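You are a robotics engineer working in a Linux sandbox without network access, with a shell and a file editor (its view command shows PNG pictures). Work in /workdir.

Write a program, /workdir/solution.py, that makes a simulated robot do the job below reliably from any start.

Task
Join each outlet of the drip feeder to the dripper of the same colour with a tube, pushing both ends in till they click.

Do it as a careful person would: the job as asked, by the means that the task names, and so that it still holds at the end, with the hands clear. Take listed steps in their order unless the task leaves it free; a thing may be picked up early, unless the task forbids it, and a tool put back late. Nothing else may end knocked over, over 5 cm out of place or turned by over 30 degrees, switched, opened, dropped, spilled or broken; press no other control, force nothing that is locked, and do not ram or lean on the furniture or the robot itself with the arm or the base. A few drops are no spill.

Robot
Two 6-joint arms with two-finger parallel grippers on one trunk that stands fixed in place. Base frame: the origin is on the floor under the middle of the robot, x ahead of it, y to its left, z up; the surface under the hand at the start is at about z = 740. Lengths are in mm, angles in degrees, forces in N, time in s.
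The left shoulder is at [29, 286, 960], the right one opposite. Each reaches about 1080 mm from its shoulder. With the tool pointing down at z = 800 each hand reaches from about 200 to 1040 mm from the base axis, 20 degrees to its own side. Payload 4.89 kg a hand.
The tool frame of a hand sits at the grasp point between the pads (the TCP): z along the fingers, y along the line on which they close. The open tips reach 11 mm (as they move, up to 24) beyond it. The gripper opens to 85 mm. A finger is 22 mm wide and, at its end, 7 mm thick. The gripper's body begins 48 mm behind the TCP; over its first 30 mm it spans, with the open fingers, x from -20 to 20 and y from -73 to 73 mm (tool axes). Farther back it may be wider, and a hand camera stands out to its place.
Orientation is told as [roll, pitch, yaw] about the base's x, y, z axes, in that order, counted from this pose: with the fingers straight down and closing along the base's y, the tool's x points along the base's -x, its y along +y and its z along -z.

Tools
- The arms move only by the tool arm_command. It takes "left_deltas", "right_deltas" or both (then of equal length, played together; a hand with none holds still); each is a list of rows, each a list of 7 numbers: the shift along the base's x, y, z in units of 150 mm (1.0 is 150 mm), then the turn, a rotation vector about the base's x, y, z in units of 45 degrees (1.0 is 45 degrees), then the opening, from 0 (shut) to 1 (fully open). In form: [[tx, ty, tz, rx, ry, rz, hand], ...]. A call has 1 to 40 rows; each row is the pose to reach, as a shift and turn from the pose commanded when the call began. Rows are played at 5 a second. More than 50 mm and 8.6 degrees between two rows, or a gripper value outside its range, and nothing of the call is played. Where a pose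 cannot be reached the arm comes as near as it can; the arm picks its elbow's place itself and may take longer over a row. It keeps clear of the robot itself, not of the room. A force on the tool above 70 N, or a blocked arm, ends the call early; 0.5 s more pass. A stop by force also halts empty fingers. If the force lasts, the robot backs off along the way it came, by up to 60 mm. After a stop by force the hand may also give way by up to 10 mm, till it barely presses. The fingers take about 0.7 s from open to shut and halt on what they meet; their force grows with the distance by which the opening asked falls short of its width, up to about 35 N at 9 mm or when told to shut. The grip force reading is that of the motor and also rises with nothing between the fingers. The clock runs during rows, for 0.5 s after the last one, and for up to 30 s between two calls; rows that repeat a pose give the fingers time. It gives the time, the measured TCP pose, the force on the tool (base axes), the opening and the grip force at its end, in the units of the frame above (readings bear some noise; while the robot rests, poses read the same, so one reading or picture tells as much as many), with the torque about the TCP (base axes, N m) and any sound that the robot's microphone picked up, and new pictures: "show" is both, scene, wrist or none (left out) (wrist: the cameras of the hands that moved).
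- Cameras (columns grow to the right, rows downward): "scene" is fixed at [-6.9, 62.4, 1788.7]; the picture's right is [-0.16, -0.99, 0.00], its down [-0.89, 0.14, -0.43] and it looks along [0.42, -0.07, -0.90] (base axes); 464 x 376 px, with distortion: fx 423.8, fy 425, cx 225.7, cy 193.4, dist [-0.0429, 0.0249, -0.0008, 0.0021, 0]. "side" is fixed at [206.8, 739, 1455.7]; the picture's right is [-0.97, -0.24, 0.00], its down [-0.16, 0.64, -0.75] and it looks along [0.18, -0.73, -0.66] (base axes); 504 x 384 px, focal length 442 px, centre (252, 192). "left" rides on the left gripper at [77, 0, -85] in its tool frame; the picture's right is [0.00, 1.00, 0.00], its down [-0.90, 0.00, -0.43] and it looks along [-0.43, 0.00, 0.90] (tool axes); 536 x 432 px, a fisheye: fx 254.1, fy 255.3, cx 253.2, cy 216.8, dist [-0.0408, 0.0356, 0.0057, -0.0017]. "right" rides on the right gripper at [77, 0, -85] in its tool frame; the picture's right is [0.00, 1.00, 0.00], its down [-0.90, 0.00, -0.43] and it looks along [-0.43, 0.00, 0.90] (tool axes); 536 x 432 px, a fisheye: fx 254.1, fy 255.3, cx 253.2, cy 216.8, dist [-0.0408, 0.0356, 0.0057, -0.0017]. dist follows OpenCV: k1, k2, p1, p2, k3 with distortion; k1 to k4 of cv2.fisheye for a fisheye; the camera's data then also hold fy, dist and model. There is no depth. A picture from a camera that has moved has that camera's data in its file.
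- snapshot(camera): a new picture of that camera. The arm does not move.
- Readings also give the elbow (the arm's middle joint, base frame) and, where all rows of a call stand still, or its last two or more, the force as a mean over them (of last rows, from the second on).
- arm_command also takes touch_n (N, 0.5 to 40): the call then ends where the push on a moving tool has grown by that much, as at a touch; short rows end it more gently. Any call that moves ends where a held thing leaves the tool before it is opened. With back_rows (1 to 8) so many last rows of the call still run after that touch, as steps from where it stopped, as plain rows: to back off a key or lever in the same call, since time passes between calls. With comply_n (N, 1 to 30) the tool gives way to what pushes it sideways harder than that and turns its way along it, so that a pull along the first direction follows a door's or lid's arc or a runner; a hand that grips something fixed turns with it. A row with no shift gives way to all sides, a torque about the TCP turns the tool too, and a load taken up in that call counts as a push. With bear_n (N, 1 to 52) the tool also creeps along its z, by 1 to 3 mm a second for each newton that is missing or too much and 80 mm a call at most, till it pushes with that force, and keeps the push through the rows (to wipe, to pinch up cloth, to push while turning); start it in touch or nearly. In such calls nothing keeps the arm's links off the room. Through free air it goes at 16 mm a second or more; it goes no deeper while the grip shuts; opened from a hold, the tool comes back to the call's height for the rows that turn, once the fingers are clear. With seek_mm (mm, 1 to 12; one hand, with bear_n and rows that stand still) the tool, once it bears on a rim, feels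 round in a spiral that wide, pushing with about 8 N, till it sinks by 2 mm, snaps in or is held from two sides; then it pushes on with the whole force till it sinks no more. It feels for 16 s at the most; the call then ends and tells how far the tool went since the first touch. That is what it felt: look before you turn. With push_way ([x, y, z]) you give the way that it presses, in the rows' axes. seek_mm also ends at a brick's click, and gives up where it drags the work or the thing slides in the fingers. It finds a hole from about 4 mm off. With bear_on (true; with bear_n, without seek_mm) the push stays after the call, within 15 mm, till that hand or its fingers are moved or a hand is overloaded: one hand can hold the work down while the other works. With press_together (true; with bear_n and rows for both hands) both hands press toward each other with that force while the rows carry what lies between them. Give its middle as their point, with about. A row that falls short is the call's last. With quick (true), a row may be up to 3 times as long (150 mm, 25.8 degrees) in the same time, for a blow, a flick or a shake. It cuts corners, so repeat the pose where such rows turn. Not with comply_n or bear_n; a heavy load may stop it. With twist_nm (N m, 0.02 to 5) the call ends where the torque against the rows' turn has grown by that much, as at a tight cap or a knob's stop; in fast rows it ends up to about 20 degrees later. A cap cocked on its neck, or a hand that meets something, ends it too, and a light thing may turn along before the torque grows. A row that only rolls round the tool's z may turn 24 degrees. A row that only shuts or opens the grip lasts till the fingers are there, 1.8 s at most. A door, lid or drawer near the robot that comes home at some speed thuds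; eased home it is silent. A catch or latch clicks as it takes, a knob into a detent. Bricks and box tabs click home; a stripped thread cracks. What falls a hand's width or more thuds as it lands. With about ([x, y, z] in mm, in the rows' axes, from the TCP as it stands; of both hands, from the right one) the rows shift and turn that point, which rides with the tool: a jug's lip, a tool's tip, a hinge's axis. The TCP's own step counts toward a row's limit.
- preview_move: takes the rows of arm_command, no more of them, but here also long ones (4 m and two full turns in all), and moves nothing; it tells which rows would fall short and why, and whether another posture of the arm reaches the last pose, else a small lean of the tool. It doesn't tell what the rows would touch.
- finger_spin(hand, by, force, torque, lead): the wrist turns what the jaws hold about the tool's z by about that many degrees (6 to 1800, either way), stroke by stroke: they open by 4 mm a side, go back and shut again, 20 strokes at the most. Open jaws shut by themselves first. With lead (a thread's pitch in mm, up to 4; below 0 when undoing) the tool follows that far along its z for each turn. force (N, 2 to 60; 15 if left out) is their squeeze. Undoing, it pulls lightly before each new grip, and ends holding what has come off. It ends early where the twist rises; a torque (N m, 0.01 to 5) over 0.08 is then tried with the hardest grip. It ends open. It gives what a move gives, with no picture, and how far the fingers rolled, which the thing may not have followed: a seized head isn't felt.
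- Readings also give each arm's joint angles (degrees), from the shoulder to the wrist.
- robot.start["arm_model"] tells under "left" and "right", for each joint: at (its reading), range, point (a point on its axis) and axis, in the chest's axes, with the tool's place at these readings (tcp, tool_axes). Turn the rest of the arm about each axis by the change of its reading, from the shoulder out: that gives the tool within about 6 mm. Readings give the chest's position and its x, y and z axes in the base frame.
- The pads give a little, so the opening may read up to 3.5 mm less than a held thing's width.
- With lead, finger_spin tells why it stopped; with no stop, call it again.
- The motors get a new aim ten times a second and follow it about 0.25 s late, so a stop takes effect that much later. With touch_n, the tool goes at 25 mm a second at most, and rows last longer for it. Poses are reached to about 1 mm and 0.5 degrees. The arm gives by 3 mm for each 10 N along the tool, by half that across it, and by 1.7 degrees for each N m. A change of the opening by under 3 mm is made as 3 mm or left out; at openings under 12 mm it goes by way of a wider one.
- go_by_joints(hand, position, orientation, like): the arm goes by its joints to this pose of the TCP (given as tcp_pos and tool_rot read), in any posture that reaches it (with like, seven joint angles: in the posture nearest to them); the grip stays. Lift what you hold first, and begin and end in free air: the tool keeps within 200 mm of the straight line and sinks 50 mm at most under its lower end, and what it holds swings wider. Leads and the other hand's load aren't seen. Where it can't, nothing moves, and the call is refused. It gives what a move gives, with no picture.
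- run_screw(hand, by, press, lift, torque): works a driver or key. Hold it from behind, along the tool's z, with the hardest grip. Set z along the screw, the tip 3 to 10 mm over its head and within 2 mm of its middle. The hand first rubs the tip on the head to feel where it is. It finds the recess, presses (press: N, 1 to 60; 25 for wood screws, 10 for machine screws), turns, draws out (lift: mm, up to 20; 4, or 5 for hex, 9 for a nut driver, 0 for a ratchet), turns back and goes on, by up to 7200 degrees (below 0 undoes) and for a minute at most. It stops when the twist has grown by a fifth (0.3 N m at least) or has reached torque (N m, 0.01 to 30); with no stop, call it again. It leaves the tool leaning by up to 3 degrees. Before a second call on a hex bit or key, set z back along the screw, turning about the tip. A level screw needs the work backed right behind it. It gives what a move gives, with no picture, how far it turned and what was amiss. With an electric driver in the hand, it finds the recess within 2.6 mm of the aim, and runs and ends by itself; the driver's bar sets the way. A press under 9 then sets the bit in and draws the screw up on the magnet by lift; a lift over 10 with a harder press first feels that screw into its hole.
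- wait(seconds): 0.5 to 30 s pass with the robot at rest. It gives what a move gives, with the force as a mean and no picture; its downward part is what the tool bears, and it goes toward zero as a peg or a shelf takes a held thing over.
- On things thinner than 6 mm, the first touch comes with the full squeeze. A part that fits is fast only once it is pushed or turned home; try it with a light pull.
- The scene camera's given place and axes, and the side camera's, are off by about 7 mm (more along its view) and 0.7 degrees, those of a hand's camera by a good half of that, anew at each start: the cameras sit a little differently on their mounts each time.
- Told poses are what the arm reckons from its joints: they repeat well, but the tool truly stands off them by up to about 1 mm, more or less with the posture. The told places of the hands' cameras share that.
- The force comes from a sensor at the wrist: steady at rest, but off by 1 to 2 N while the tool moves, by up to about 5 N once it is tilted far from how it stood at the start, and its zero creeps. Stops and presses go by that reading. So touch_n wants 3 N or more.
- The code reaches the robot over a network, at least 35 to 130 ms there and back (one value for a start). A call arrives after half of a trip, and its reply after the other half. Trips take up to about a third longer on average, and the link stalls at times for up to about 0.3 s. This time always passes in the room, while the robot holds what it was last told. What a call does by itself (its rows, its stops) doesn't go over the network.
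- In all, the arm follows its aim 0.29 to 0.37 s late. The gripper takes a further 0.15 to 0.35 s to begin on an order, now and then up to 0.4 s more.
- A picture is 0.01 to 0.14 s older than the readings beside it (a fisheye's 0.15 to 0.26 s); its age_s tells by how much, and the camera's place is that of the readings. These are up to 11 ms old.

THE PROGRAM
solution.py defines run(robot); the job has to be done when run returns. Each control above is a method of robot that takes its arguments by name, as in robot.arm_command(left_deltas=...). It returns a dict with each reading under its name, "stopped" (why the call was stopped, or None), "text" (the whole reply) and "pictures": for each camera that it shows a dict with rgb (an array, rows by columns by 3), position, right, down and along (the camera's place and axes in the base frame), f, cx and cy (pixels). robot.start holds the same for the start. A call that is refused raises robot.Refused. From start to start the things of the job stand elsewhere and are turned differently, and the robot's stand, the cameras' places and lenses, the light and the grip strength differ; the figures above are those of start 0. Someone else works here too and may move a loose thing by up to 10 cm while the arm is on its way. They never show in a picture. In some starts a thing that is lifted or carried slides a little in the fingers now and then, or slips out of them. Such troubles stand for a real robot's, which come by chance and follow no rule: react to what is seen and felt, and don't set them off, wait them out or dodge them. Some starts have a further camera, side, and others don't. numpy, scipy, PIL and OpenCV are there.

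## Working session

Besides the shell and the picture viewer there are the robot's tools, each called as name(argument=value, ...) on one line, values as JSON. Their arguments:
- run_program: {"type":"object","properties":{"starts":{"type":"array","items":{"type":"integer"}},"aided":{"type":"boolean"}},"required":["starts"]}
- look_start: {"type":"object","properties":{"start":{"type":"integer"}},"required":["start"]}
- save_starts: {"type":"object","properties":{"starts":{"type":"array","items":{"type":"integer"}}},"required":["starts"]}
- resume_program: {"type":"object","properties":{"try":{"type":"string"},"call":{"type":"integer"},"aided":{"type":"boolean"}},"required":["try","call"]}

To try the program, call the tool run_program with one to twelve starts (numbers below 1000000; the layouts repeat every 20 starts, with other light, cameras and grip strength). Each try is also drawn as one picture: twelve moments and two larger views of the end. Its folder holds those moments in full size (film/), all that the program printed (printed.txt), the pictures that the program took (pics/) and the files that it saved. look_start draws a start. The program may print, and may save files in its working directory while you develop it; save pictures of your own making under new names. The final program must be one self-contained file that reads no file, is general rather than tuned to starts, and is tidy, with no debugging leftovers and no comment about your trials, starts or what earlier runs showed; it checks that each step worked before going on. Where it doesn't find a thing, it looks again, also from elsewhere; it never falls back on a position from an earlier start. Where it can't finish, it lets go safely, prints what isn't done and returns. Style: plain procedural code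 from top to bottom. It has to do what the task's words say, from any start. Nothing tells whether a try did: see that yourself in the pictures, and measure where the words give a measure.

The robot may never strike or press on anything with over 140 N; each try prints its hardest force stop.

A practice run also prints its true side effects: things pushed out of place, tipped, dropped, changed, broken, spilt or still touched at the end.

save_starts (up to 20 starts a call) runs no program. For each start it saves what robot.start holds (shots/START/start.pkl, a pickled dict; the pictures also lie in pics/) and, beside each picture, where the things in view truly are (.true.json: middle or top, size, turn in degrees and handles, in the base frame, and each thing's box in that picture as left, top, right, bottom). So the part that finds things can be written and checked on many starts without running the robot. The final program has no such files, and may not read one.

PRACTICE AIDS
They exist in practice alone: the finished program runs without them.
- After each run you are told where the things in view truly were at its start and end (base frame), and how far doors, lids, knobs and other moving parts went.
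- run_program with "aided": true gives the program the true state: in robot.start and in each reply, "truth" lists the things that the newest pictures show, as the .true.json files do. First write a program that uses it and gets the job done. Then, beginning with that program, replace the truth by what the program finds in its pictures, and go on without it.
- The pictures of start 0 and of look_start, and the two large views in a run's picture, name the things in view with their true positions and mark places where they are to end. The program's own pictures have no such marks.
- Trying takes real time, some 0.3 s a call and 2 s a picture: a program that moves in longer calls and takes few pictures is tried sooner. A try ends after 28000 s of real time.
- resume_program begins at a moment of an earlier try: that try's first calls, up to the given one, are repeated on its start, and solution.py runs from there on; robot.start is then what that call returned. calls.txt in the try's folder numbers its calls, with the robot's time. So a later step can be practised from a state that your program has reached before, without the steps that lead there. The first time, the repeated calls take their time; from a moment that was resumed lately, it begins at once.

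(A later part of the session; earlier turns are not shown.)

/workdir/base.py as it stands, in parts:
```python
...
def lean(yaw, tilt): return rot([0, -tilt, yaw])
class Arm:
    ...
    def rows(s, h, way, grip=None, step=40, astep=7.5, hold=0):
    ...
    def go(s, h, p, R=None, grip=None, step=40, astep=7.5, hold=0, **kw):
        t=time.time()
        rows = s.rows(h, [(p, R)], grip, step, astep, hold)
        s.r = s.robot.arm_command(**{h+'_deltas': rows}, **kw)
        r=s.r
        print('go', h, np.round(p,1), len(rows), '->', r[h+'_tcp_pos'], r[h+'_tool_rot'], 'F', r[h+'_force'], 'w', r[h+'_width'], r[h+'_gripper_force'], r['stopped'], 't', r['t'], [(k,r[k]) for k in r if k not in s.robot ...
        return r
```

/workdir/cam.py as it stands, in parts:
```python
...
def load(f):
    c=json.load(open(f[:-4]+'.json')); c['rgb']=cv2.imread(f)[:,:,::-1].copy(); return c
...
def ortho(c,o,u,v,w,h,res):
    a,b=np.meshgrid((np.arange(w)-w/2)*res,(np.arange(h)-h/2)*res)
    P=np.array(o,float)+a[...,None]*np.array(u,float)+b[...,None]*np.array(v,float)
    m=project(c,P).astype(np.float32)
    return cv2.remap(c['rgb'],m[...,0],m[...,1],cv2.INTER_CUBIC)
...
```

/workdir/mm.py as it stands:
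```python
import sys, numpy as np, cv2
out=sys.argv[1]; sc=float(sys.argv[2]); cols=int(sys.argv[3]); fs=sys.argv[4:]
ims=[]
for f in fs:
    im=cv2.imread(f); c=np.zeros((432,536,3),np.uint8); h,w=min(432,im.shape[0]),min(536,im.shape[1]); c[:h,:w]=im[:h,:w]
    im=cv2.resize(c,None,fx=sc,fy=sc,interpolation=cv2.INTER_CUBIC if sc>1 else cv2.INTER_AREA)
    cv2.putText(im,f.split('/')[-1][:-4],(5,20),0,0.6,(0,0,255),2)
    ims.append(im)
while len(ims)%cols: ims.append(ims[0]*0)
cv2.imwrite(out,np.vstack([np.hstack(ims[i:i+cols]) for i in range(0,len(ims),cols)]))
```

View /workdir/v/c.png

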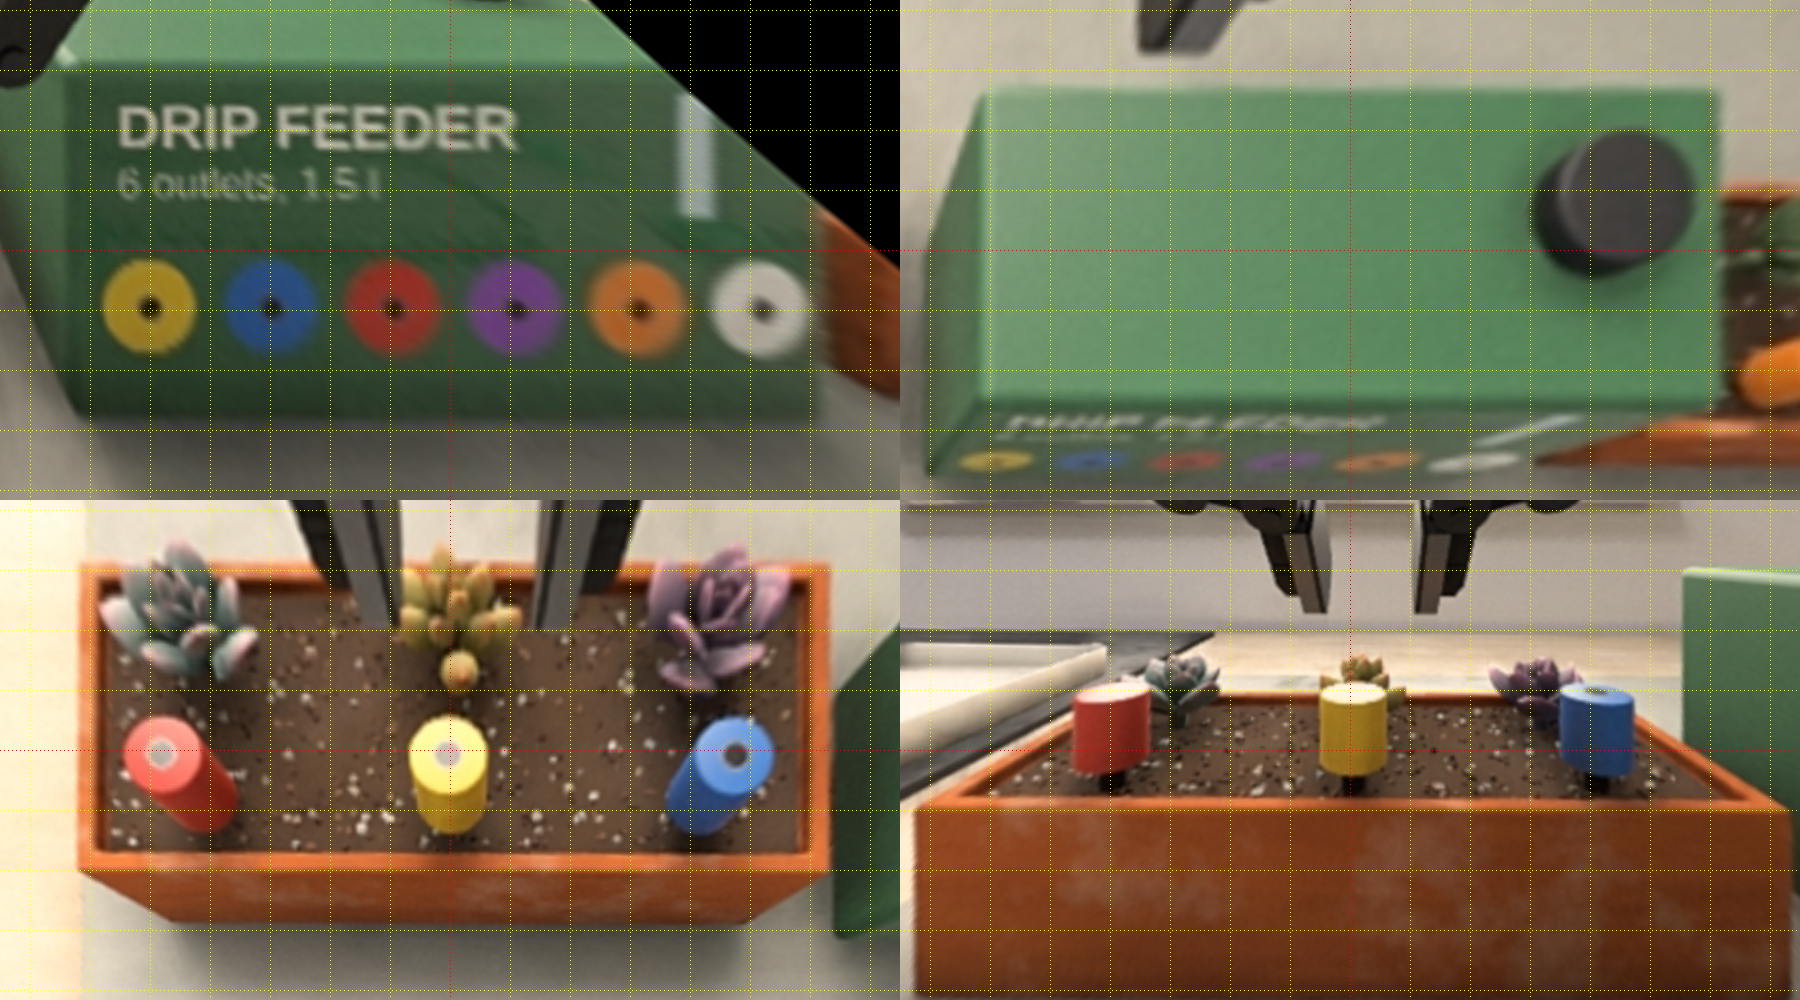

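View /workdir/v/d.png

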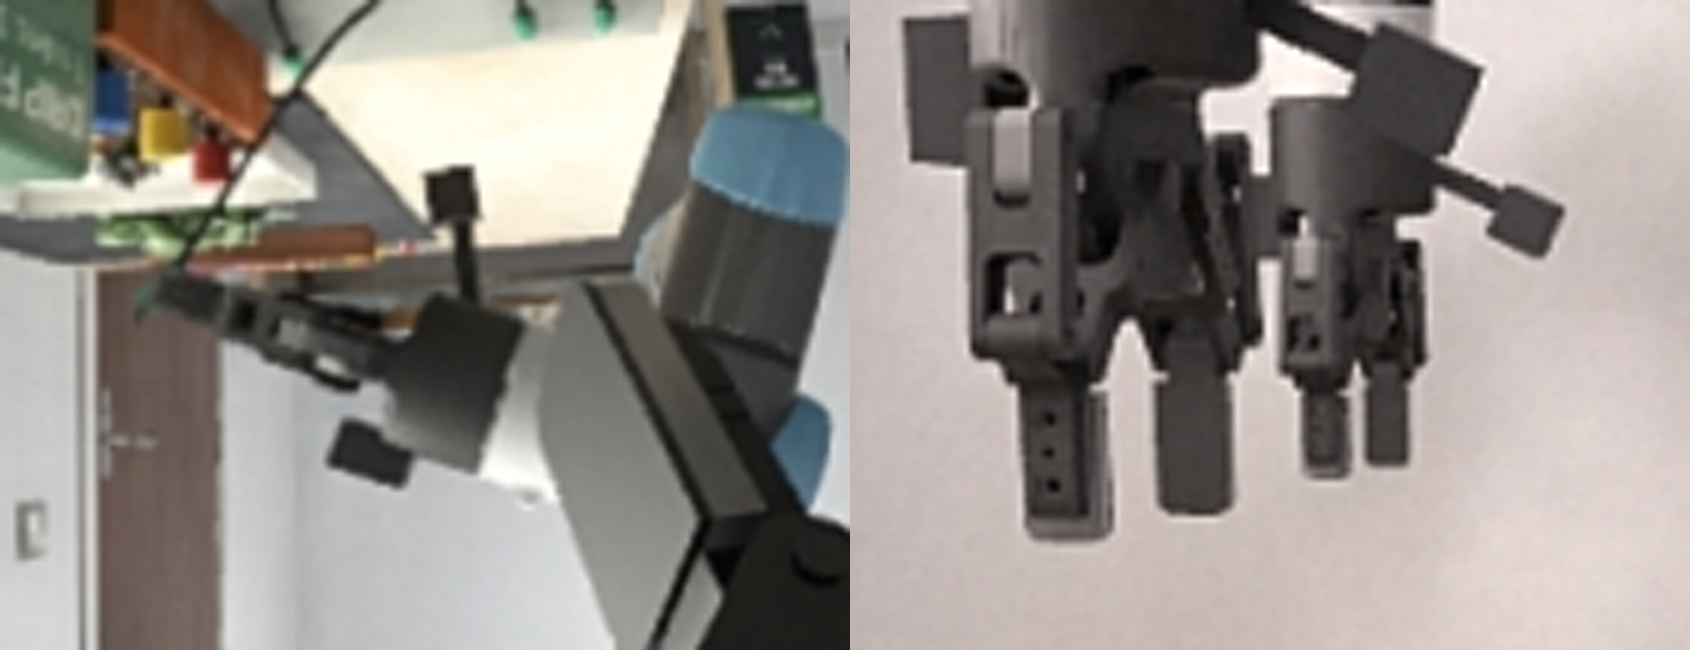

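```bash
cd /workdir; cat > kin.py <<'E'
import numpy as np, pickle
from base import rot, lean, rpy, Rot
S=pickle.load(open('/workdir/shots/0/start.pkl','rb'))
M=S['arm_model']; CH=np.array([0,0,960.])
J=[0,1,3,4,5,6]
def fk(h,q):
    m=M[h]; R=np.eye(3); t=np.zeros(3); pts=[]; axs=[]
    for j,a in zip(J,q):
        p=np.array(m['point'][j]); ax=np.array(m['axis'][j]); ax=ax/np.linalg.norm(ax)
        pts.append(R@p+t+CH); axs.append(R@ax)
        Q=Rot.from_rotvec(ax*np.radians(a-m['at'][j])).as_matrix()
        t=t+R@(p-Q@p); R=R@Q
    return R@np.array(m['tcp'])+t+CH, R@np.array(m['tool_axes']).T, np.array(pts), np.array(axs)
def home(h): return np.array(M[h]['at'])[J]
def ik(h,p,R,q):
    q=q.copy()
    for _ in range(30):
        P,Q,pts,axs=fk(h,q)
        e=np.r_[(p-P)/300,Rot.from_matrix(R@Q.T).as_rotvec()]
        if np.linalg.norm(e)<1e-4: break
        Jm=np.vstack([np.cross(axs,P-pts).T/300,axs.T])
        d=Jm.T@np.linalg.solve(Jm@Jm.T+1e-4*np.eye(6),e)
        q+=np.degrees(d*min(1,.3/np.abs(d).max()))
    return q,np.linalg.norm(e)
def track(h,q,p,R,n=8):
    P,Q,_,_=fk(h,q); rv=Rot.from_matrix(R@Q.T).as_rotvec(); out=[]
    for k in range(1,n+1):
        q,e=ik(h,P+(np.array(p)-P)*k/n,Rot.from_rotvec(rv*k/n).as_matrix()@Q,q); out.append((q,e))
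    return out
def caps(h,q):
    P,R,p,a=fk(h,q); z=R[:,2]; x=R[:,0]; y=R[:,1]
    lat=p[3]-p[4]; lat/=np.linalg.norm(lat)
    up=p[4]-p[5]; up/=np.linalg.norm(up)
    return {'upper':(p[1],p[2]+(p[1]-p[0]),62),'elbow':(p[2]+1.3*(p[1]-p[0]),p[2]+20*lat,62),'fore':(p[2],p[3]-up*0,45),
            'w1':(p[3]+20*lat,p[4],45),'w2':(p[4]+25*up,p[5],43),'w3':(p[5]-20*z,P-100*z,42),
            'knuck':(P-70*z-45*y,P-70*z+45*y,22),'fing':(P-60*z,P+10*z,20),'cam':(P-110*z,P-90*z+80*x,18),'box':(P-80*z,P-80*z-45*x,24)}
def segd(a,b,c,d):
    t=np.linspace(0,1,12)[:,None]; A=a+(b-a)*t; B=c+(d-c)*t
    return np.linalg.norm(A[:,None]-B[None],axis=2).min()
def clear(ql,qr):
    L=caps('left',ql);Rr=caps('right',qr)
    return min((round(segd(a,b,c,d)-r-s),k,m) for k,(a,b,r) in L.items() for m,(c,d,s) in Rr.items())
def low(h,q):
    return min((round(min(a[2],b[2])-r),k) for k,(a,b,r) in caps(h,q).items() if k in('fore','w1','w2'))
def lim(h,q):
    r=np.array(M[h]['range'])[J]; return round(min((q-r[:,0]).min(),(r[:,1]-q).min()))
import json,glob
def frames():
    out=[]
    for i in range(20):
        ends=set()
        for f in glob.glob(f'/workdir/shots/{i}/pics/*.true.json'):
            for t in json.load(open(f))['things']:
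                if t['name']=='tube end': ends.add(tuple(t['centre'][:2]))
        e=np.array(sorted(ends)); ym=e[:,1].max()
        L=e[e[:,1]>ym-100]; Mi=e[(e[:,1]<ym-200)&(e[:,1]>ym-400)]
        v=L.mean(0)-Mi.mean(0); yaw=np.degrees(np.arctan2(-v[0],v[1])); v/=np.linalg.norm(v); u=np.array([v[1],-v[0]])
        o=Mi.mean(0)+124.2*u-91.6*v
        out.append((np.r_[o,749],yaw))
    return out
def place(fr,p):
    o,yaw=fr; return o+Rot.from_euler('z',yaw,degrees=True).apply(p)
E
cat > t4.py <<'E'
from kin import *
F=frames()
for i,f in enumerate(F): print(i,f[0].round(0),round(f[1],1),end=' | ')
print()
for h,sg in(('left',1),('right',-1)):
  for az in (0,30,60,90,110,125,140):
    worst=[]
    for i in (0,2,3,6,10,13,16,19):
      for y in (207,367):
        fr=F[i]; q=home(h)
        R=lean(fr[1]+sg*az,-65); p=place(fr,[31,sg*y,100])-25*R[:,2]
        o=track(h,q,p+[0,0,100],lean(fr[1]+sg*az,0),4); o+=track(h,o[-1][0],p,R,6)
        q=o[-1][0]; worst.append((max(e for _,e in o),min(lim(h,a) for a,_ in o),low(h,q)[0],min(abs(q[4]),180-abs(q[4])),q[2]))
    w=np.array(worst); print(h,az,'err %.3f lim %d low %d sing %d elbow %d'%(w[:,0].max(),w[:,1].min(),w[:,2].min(),w[:,3].min(),w[:,4].min()))
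E
python3 t4.py
```

```text
0 [544. -20. 749.] 1.2 | 1 [565. -97. 749.] -3.8 | 2 [ 626. -169.  749.] -2.2 | 3 [441. -63. 749.] -0.4 | 4 [482. -32. 749.] 3.3 | 5 [570. -67. 749.] 3.8 | 6 [529.  20. 749.] -5.6 | 7 [557. -43. 749.] -1.8 | 8 [469. -11. 749.] -3.5 | 9 [480. -47. 749.] -1.8 | 10 [ 512. -167.  749.] 4.0 | 11 [532. -54. 749.] -3.6 | 12 [493. -58. 749.] -1.5 | 13 [616. -74. 749.] 3.2 | 14 [476. -71. 749.] 1.0 | 15 [538. -88. 749.] -0.4 | 16 [449. -84. 749.] 0.4 | 17 [451. -70. 749.] 0.6 | 18 [557. -46. 749.] -0.2 | 19 [479.  -9. 749.] 2.0 | 
left 0 err 0.227 lim -16 low 870 sing 70 elbow -14
left 30 err 0.000 lim 17 low 877 sing 51 elbow 18
left 60 err 0.000 lim 42 low 877 sing 33 elbow 68
left 90 err 0.000 lim 28 low 877 sing 25 elbow 99
left 110 err 0.000 lim 13 low 843 sing 25 elbow 111
left 125 err 0.000 lim 5 low 826 sing 25 elbow 115
left 140 err 0.000 lim -4 low 821 sing 25 elbow 118
right 0 err 0.000 lim 16 low 877 sing 70 elbow 18
right 30 err 0.000 lim 30 low 877 sing 61 elbow 32
right 60 err 0.000 lim 40 low 877 sing 43 elbow 56
right 90 err 0.000 lim 31 low 877 sing 27 elbow 83
right 110 err 0.000 lim 16 low 877 sing 25 elbow 102
right 125 err 0.000 lim 3 low 848 sing 25 elbow 116
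right 140 err 0.000 lim -3 low 827 sing 25 elbow 128
```

```bash
cd /workdir; cat >> base.py <<'E'
    def both(s, L, Rr, step=40, astep=7.5, hold=0, **kw):
        t=time.time()
        a=s.rows('left', L, None, step, astep); b=s.rows('right', Rr, None, step, astep)
        n=max(len(a),len(b))+hold
        a+= [a[-1]]*(n-len(a)); b+=[b[-1]]*(n-len(b))
        s.r=r=s.robot.arm_command(left_deltas=a,right_deltas=b,**kw)
        print('go both', n, r['left_tcp_pos'], r['left_tool_rot'], r['right_tcp_pos'], r['right_tool_rot'], r['stopped'], 't', r['t'], [(k,r[k]) for k in r if k not in s.robot.start and 'allow' not in k and 'mean' not in k], 'real %.1f'%(time.time()-t))
        return r
O=np.array([544.2,-20.3,749]); YAW=1.2
def W(x,y,z): return O+Rot.from_euler('z',YAW,degrees=True).apply([x,y,z])
def tip_in_tool(t):
    a=np.radians(t); d=np.array([-np.cos(a),0,np.sin(a)]); up=np.array([-np.sin(a),0,-np.cos(a)])
    axis_pt=np.array([11,0,24])+5.5*up
    return axis_pt+d*(22*np.cos(a)+1.5+12), d
def near(r,p):
    th=r['truth']['things'] if isinstance(r['truth'],dict) else r['truth']
    c=min((np.array(t['centre']) for t in th if t['name']=='tube end'),key=lambda c:np.linalg.norm(c-p))
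    k=min((np.array(k) for t in th if t['name']=='drip tube' for k in t['corners']),key=lambda k:np.linalg.norm(c-k))
    print('near',c,k); return c,np.degrees(np.arctan2(*(c-k)[1::-1]))
def pick(a,h,c,yaw,t):
    R=lean(yaw,t); tip,d=tip_in_tool(t); c=np.array([c[0],c[1],755.5])
    p=c+R@d*21-R@tip
    a.go(h,p+[0,0,60],R,grip=0.3); a.go(h,p,R); a.go(h,p,R,grip=0,show='wrist'); return p,R
E
cat > main.py <<'E'
def run(robot):
    a = Arm(robot)
    def snap(*c):
        for k in c: r=robot.snapshot(camera=k)
        return r
    a.grip['left']=0.16
    a.both([([480,60,1000],lean(0,0))],[([480,-130,1100],lean(90,65))]); snap('right')
    a.grip['left']=0.3
    a.go('left',[480,60,1000],lean(90,0)); snap('right')
    a.go('right',W(-100,-250,200),lean(90,30))
    p,R=pick(a,'left',[352,67],91.3,30)
    a.go('left',p+[-10,20,80],R)
    r=a.go('left',W(-220,230,170),lean(80,-20),show='both'); snap('side')
    c,yaw=near(r,W(-146,91,6))
    a.go('right',[c[0],c[1]-40,880],lean(yaw,20),grip=.3,show='both')
    p,R=pick(a,'right',c,yaw,20)
    a.go('right',p+[0,0,60],R)
    R=lean(60,-60); tip,d=tip_in_tool(30); hole=np.array([570.3,187,828.5]); pl=hole-R@tip
    a.both([(pl+[0,0,70],R)],[(W(-110,30,110),lean(20,20))],show='both'); snap('side')
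    a.go('left',pl+[0,0,20],R,show='both')
    for k in (3,-2,-5,-8,-10,-12,-14,-16,-18):
        r=a.go('left',pl+[0,0,k],R)
        if 'click' in r['text']: break
    print(r['text']); snap('left','right','side')
E
cat base.py main.py > solution.py
```

```text
(no output)
```

run_program(starts=[0], aided=true)

```text
start 0: the program ran to its end; ended at 38 s after 31 calls; force stops 0; side effects: dr trough0 is still touched; dr tube1 a is still touched; dr tube4 a is still touched; picture: runs/005_start0/film.png
truly, at the start (base frame, mm): drip tube middle [371.0, 228.0, 752.0]; tube end middle [346.0, 352.0, 755.0], turned 42.0 degrees; tube end middle [390.0, 353.0, 755.0], turned 33.0 degrees; drip tube middle [377.0, -57.0, 752.0]; tube end middle [352.0, 67.0, 755.0], turned 42.0 degrees; tube end middle [396.0, 68.0, 755.0], turned 33.0 degrees; drip tube middle [384.0, -342.0, 752.0]; tube end middle [359.0, -218.0, 755.0], turned 42.0 degrees; tube end middle [403.0, -217.0, 755.0], turned 33.0 degrees; drip tube middle [459.0, 230.0, 752.0]; tube end middle [434.0, 354.0, 755.0], turned 42.0 degrees; tube end middle [478.0, 355.0, 755.0], turned 33.0 degrees; drip tube middle [465.0, -55.0, 752.0]; tube end middle [440.0, 69.0, 755.0], turned 42.0 degrees; tube end middle [484.0, 70.0, 755.0], turned 33.0 degrees; drip tube middle [472.0, -340.0, 752.0]
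truly, at the end (base frame, mm): drip tube middle [371.0, 228.0, 752.0]; tube end middle [346.0, 352.0, 755.0], turned 42.0 degrees; tube end middle [390.0, 353.0, 755.0], turned 33.0 degrees; drip tube middle [454.0, 167.0, 853.0]; tube end middle [570.0, 186.0, 839.0], turned -121.0 degrees; tube end middle [456.0, 35.0, 760.0], turned 83.0 degrees; drip tube middle [384.0, -342.0, 752.0]; tube end middle [359.0, -218.0, 755.0], turned 42.0 degrees; tube end middle [403.0, -217.0, 755.0], turned 33.0 degrees; drip tube middle [459.0, 230.0, 752.0]; tube end middle [434.0, 354.0, 755.0], turned 42.0 degrees; tube end middle [478.0, 355.0, 755.0], turned 33.0 degrees; drip tube middle [373.0, -59.0, 776.0]; tube end middle [443.0, 11.0, 839.0], turned 102.0 degrees; tube end middle [477.0, 29.0, 755.0], turned 139.0 degrees; drip tube middle [472.0, -340.0, 752.0]
] [-0.2, -19.9, 92.7] F [0.4, 0.3, -0.1] w 25.7 0.1 None t 22.3 [] real 1.7
go right [440.6  58.  776.3] 1 -> [441.0, 57.4, 776.5] [-0.2, -20.0, 92.7] F [0.5, 0.9, 2.6] w 12.9 35.3 None t 23.9 [] real 4.4
go right [440.6  58.  836.3] 2 -> [440.0, 58.4, 834.8] [0.3, -20.1, 93.0] F [1.7, 0.3, -0.6] w 12.9 35.0 None t 25.1 [] real 3.4
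go both 10 [581.2, 205.0, 933.2] [-0.1, 59.8, 59.9] [433.9, 7.1, 859.9] [0.0, -19.9, 19.9] None t 27.9 [] real 12.8
go left [580.7 205.  883.5] 2 -> [580.5, 205.2, 884.1] [-0.1, 59.8, 59.8] F [0.5, -0.6, 3.1] w 12.9 35.2 None t 29.2 [] real 5.9
go left [580.7 205.  866.5] 1 -> [581.0, 205.1, 866.4] [0.4, 60.4, 60.3] F [0.7, 0.0, 2.7] w 12.9 34.7 None t 30.2 [] real 3.5
go left [580.7 205.  861.5] 1 -> [580.9, 204.7, 862.6] [-0.2, 59.9, 59.7] F [0.1, -0.2, 5.0] w 12.9 34.4 None t 31.2 [] real 3.6
go left [580.7 205.  858.5] 1 -> [580.7, 204.7, 859.0] [-0.2, 60.0, 59.7] F [0.3, -0.9, 8.3] w 12.9 34.7 None t 32.1 [] real 3.7
go left [580.7 205.  855.5] 1 -> [580.8, 204.9, 857.3] [-0.1, 60.5, 60.4] F [-0.5, -0.9, 15.8] w 12.9 34.8 None t 33.1 [] real 3.6
go left [580.7 205.  853.5] 1 -> [580.7, 204.5, 853.1] [0.4, 60.0, 60.3] F [1.1, -3.1, 14.0] w 12.9 35.0 None t 34.1 [('heard', 'snap')] real 3.7
go left [580.7 205.  851.5] 1 -> [580.4, 204.7, 853.0] [-0.7, 60.0, 59.5] F [0.0, -4.3, 21.0] w 12.9 35.0 None t 35.0 [] real 3.6
go left [580.7 205.  849.5] 1 -> [580.6, 204.5, 852.7] [0.6, 60.4, 60.4] F [-3.4, -4.4, 30.6] w 12.9 34.7 None t 36.0 [] real 4.1
go left [580.7 205.  847.5] 1 -> [580.8, 204.9, 851.5] [0.0, 60.7, 60.1] F [-5.9, -7.2, 44.8] w 12.9 35.2 None t 37.0 [] real 4.0
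go left [580.7 205.  845.5] 1 -> [580.8, 205.0, 851.4] [-0.6, 60.8, 59.6] F [-9.4, -7.8, 64.5] w 12.9 35.3 None t 38.0 [] real 4.2
t: 38.0
left_tcp_pos: [580.8, 205.0, 851.4]
left_tool_rot: [-0.6, 60.8, 59.6]
left_force: [-9.4, -7.8, 64.5]
left_moment: [-0.66, 0.49, 0.03]
left_width: 12.9
left_gripper_force: 35.3
left_joint angles: [-9.5, 36.5, 0.0, 94.8, 82.6, 47.4, 30.5]
left_elbow: [310.0, 454.9, 1302.1]
right_tcp_pos: [433.0, 6.9, 860.3]
right_tool_rot: [0.0, -19.9, 19.9]
right_force: [-0.2, 1.4, 0.9]
right_moment: [-0.18, 0.02, -0.07]
right_width: 12.9
right_gripper_force: 34.4
right_joint angles: [37.7, 19.2, 0.0, 122.2, 160.4, 95.9, 16.9]
right_elbow: [167.0, -329.0, 1361.0]
left joints allow a turn about the tool's z of: [200.0, -140.0]
chest position: [-1.2, -0.5, 959.9]
chest axes: [[1.0, 0.0, 0.0014], [0.0, 1.0, 0.0006], [-0.0014, -0.0006, 1.0]]
```

```bash
cd /workdir; d=$(ls -d runs/* | tail -1); grep -E '^(go|near)' $d/printed.txt | cut -c1-260; python3 mm.py v/m.png 0.9 4 $(ls $d/pics/*.png | grep -v 000_ | head -20)
```

```text
go both 15 [480.2, 60.1, 999.6] [0.2, 0.1, 0.1] [480.1, -130.0, 1099.9] [0.0, -65.0, 89.6] None t 3.8 [] real 3.1
go left [ 480   60 1000] 12 -> [480.2, 59.4, 1000.1] [0.0, -0.1, 89.9] F [-0.2, 0.8, 0.5] w 25.4 0.0 None t 7.1 [] real 2.5
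go right [ 449.5 -272.3  949. ] 6 -> [449.0, -271.9, 949.3] [0.1, -30.1, 90.2] F [2.1, 1.1, -0.7] w 85.0 0.1 None t 9.1 [] real 2.3
go left [352.3  53.  836.3] 6 -> [351.7, 53.6, 837.0] [-0.2, -29.9, 91.4] F [-2.4, -1.0, 1.2] w 25.4 0.0 None t 11.1 [] real 2.8
go left [352.3  53.  776.3] 2 -> [352.5, 52.9, 775.7] [-0.1, -29.9, 91.3] F [-1.3, -0.8, 0.2] w 25.4 0.1 None t 12.3 [] real 1.5
go left [352.3  53.  776.3] 1 -> [352.7, 52.9, 776.6] [-0.1, -30.0, 91.3] F [-2.0, -1.3, 0.4] w 12.9 35.0 None t 13.9 [] real 5.5
go left [342.3  73.  856.3] 3 -> [341.6, 73.1, 855.6] [0.0, -30.0, 91.3] F [-2.6, -1.8, 0.8] w 12.9 34.5 None t 15.3 [] real 2.4
go left [319.4 205.  919. ] 7 -> [318.9, 205.0, 919.3] [0.1, 19.6, 80.1] F [0.8, 0.5, 0.0] w 12.9 35.1 None t 17.4 [] real 6.1
near [440.  69. 755.] [441.  49. 755.]
go right [440.  29. 880.] 8 -> [439.6, 29.2, 879.7] [0.1, -20.1, 92.7] F [0.8, 0.2, -0.6] w 25.7 0.1 None t 19.9 [] real 6.1
go right [440.6  58.  836.3] 2 -> [441.1, 57.9, 836.3] [0.2, -20.1, 93.1] F [1.0, 0.5, -1.5] w 25.7 0.0 None t 21.1 [] real 2.2
go right [440.6  58.  776.3] 2 -> [440.0, 58.5, 777.2] [-0.2, -19.9, 92.7] F [0.4, 0.3, -0.1] w 25.7 0.1 None t 22.3 [] real 1.7
go right [440.6  58.  776.3] 1 -> [441.0, 57.4, 776.5] [-0.2, -20.0, 92.7] F [0.5, 0.9, 2.6] w 12.9 35.3 None t 23.9 [] real 4.4
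go right [440.6  58.  836.3] 2 -> [440.0, 58.4, 834.8] [0.3, -20.1, 93.0] F [1.7, 0.3, -0.6] w 12.9 35.0 None t 25.1 [] real 3.4
go both 10 [581.2, 205.0, 933.2] [-0.1, 59.8, 59.9] [433.9, 7.1, 859.9] [0.0, -19.9, 19.9] None t 27.9 [] real 12.8
go left [580.7 205.  883.5] 2 -> [580.5, 205.2, 884.1] [-0.1, 59.8, 59.8] F [0.5, -0.6, 3.1] w 12.9 35.2 None t 29.2 [] real 5.9
go left [580.7 205.  866.5] 1 -> [581.0, 205.1, 866.4] [0.4, 60.4, 60.3] F [0.7, 0.0, 2.7] w 12.9 34.7 None t 30.2 [] real 3.5
go left [580.7 205.  861.5] 1 -> [580.9, 204.7, 862.6] [-0.2, 59.9, 59.7] F [0.1, -0.2, 5.0] w 12.9 34.4 None t 31.2 [] real 3.6
go left [580.7 205.  858.5] 1 -> [580.7, 204.7, 859.0] [-0.2, 60.0, 59.7] F [0.3, -0.9, 8.3] w 12.9 34.7 None t 32.1 [] real 3.7
go left [580.7 205.  855.5] 1 -> [580.8, 204.9, 857.3] [-0.1, 60.5, 60.4] F [-0.5, -0.9, 15.8] w 12.9 34.8 None t 33.1 [] real 3.6
go left [580.7 205.  853.5] 1 -> [580.7, 204.5, 853.1] [0.4, 60.0, 60.3] F [1.1, -3.1, 14.0] w 12.9 35.0 None t 34.1 [('heard', 'snap')] real 3.7
go left [580.7 205.  851.5] 1 -> [580.4, 204.7, 853.0] [-0.7, 60.0, 59.5] F [0.0, -4.3, 21.0] w 12.9 35.0 None t 35.0 [] real 3.6
go left [580.7 205.  849.5] 1 -> [580.6, 204.5, 852.7] [0.6, 60.4, 60.4] F [-3.4, -4.4, 30.6] w 12.9 34.7 None t 36.0 [] real 4.1
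go left [580.7 205.  847.5] 1 -> [580.8, 204.9, 851.5] [0.0, 60.7, 60.1] F [-5.9, -7.2, 44.8] w 12.9 35.2 None t 37.0 [] real 4.0
go left [580.7 205.  845.5] 1 -> [580.8, 205.0, 851.4] [-0.6, 60.8, 59.6] F [-9.4, -7.8, 64.5] w 12.9 35.3 None t 38.0 [] real 4.2
```

View /workdir/v/m.png

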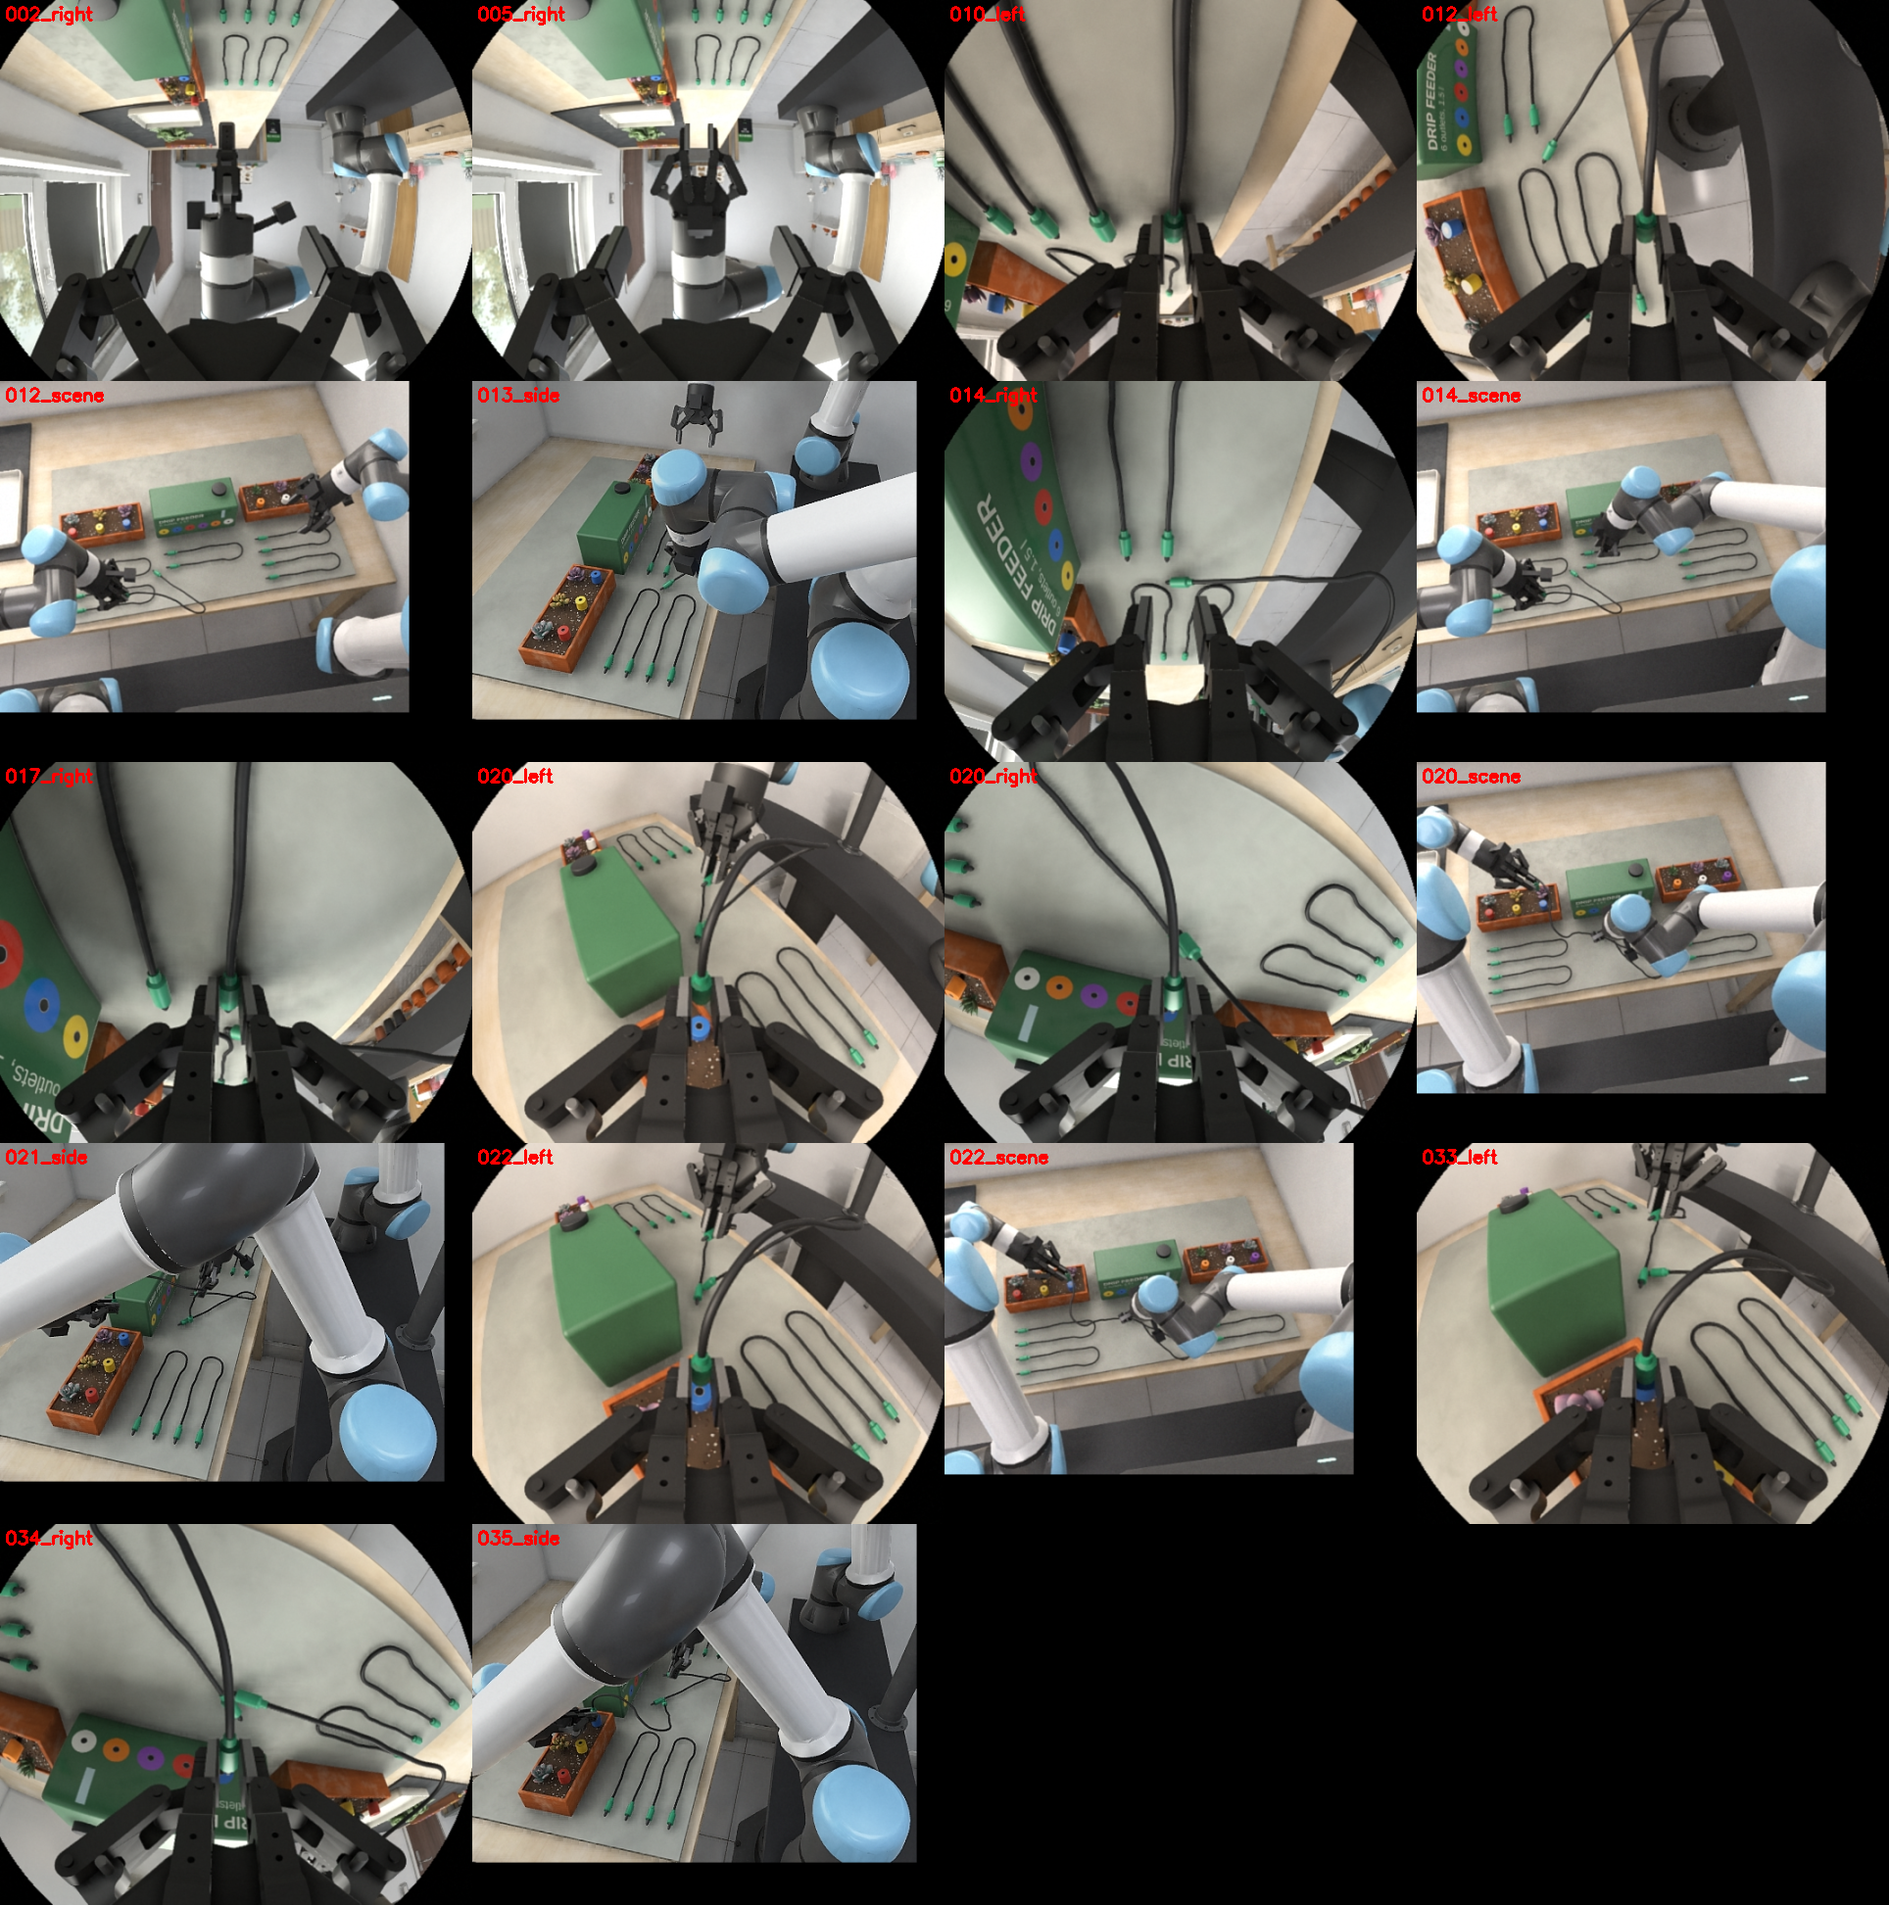

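```bash
cd /workdir; python3 -c "import mujoco" 2>&1 | tail -1; python3 -c "import numba" 2>&1 | tail -1; which gcc; cat > t5.py <<'E'
from cam import *
def grid(im,res,step=20):
    h,w=im.shape[:2]; im=im.copy(); s=int(step/res)
    for k in range(w//2%s,w,s): im[::4,k]=(255,0,0) if k==w//2 else (255,255,0)
    for k in range(h//2%s,h,s): im[k,::4]=(255,0,0) if k==h//2 else (255,255,0)
    return im
g=lambda im:(255*(im/255.)**.6).astype(np.uint8)
A=grid(g(ortho(load('runs/005_start0/pics/002_right.png'),[480,60,1060],[1,0,0],[0,0,-1],760,720,1/3)),1/3)
B=grid(g(ortho(load('runs/005_start0/pics/005_right.png'),[480,60,1060],[1,0,0],[0,0,-1],600,720,1/3)),1/3)
cv2.imwrite('v/c.png',np.hstack([A,B])[:,:,::-1])
E
python3 t5.py
cat > main.py <<'E'
def run(robot):
    a = Arm(robot)
    first = abs(robot.start['left_tcp_pos'][0]-533.7)<1
    if not first:
        global O,YAW
        O=np.array([557,-43,749.]); YAW=-1.8
    def th(r): return r['truth']['things'] if isinstance(r['truth'],dict) else r['truth']
    def rel(c): return np.round(Rot.from_euler('z',-YAW,degrees=True).apply(np.array(c)-O)).astype(int).tolist()
    def report(r,P):
        ks=[np.array(k) for t in th(r) if t['name']=='drip tube' for k in t['corners']]
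        for t in th(r):
            if t['name']=='tube end' and np.linalg.norm(np.array(t['centre'])-P)<110:
                c=np.array(t['centre']); k=min(ks,key=lambda k:np.linalg.norm(c-k))
                print('   RES', r['t'], np.array(rel(c))-rel(P), 'yaw',round(np.degrees(np.arctan2(*(c-k)[1::-1]))-YAW), 'tilt',t.get('tilt'))
    a.go('right',W(-50,-450,250),lean(90,20))
    trials=[((-190,376),(-50,0,100),60,90),((-102,376),(-50,-30,120),70,100),((-190,91),(-70,20,70),50,105)] if first else [((-190,376),(0,0,150),90,90),((-102,376),(-30,-40,70),60,90),((-190,91),(-60,-60,130),80,120)]
    for (x,y),d,pitch,yaw in trials:
        c,yw=near(robot.start,W(x,y,6))
        a.go('left',[c[0],c[1],900],lean(90+YAW,25),grip=.3)
        p,R=pick(a,'left',c,90+YAW,25)
        print('   RES trial',x,y,d,pitch,yaw)
        a.go('left',p+[0,0,25],R,step=15)
        r=a.go('left',p+d,lean(yaw+YAW,25-pitch),step=25,show='both'); report(r,W(x+44,y,6))
        r=a.go('left',p+d,lean(yaw+YAW,25-pitch),hold=12,show='both'); report(r,W(x+44,y,6)); robot.snapshot(camera='side')
        a.go('left',p+[0,0,25],R); a.go('left',p+[0,0,2],R); a.go('left',p+[0,0,2],R,grip=.3); a.go('left',p+[0,0,130],R)
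E
cat base.py main.py > solution.py
```

```text
ModuleNotFoundError: No module named 'numba'
which: no gcc in (/usr/local/sbin:/usr/local/bin:/usr/sbin:/usr/bin:/sbin:/bin)
```

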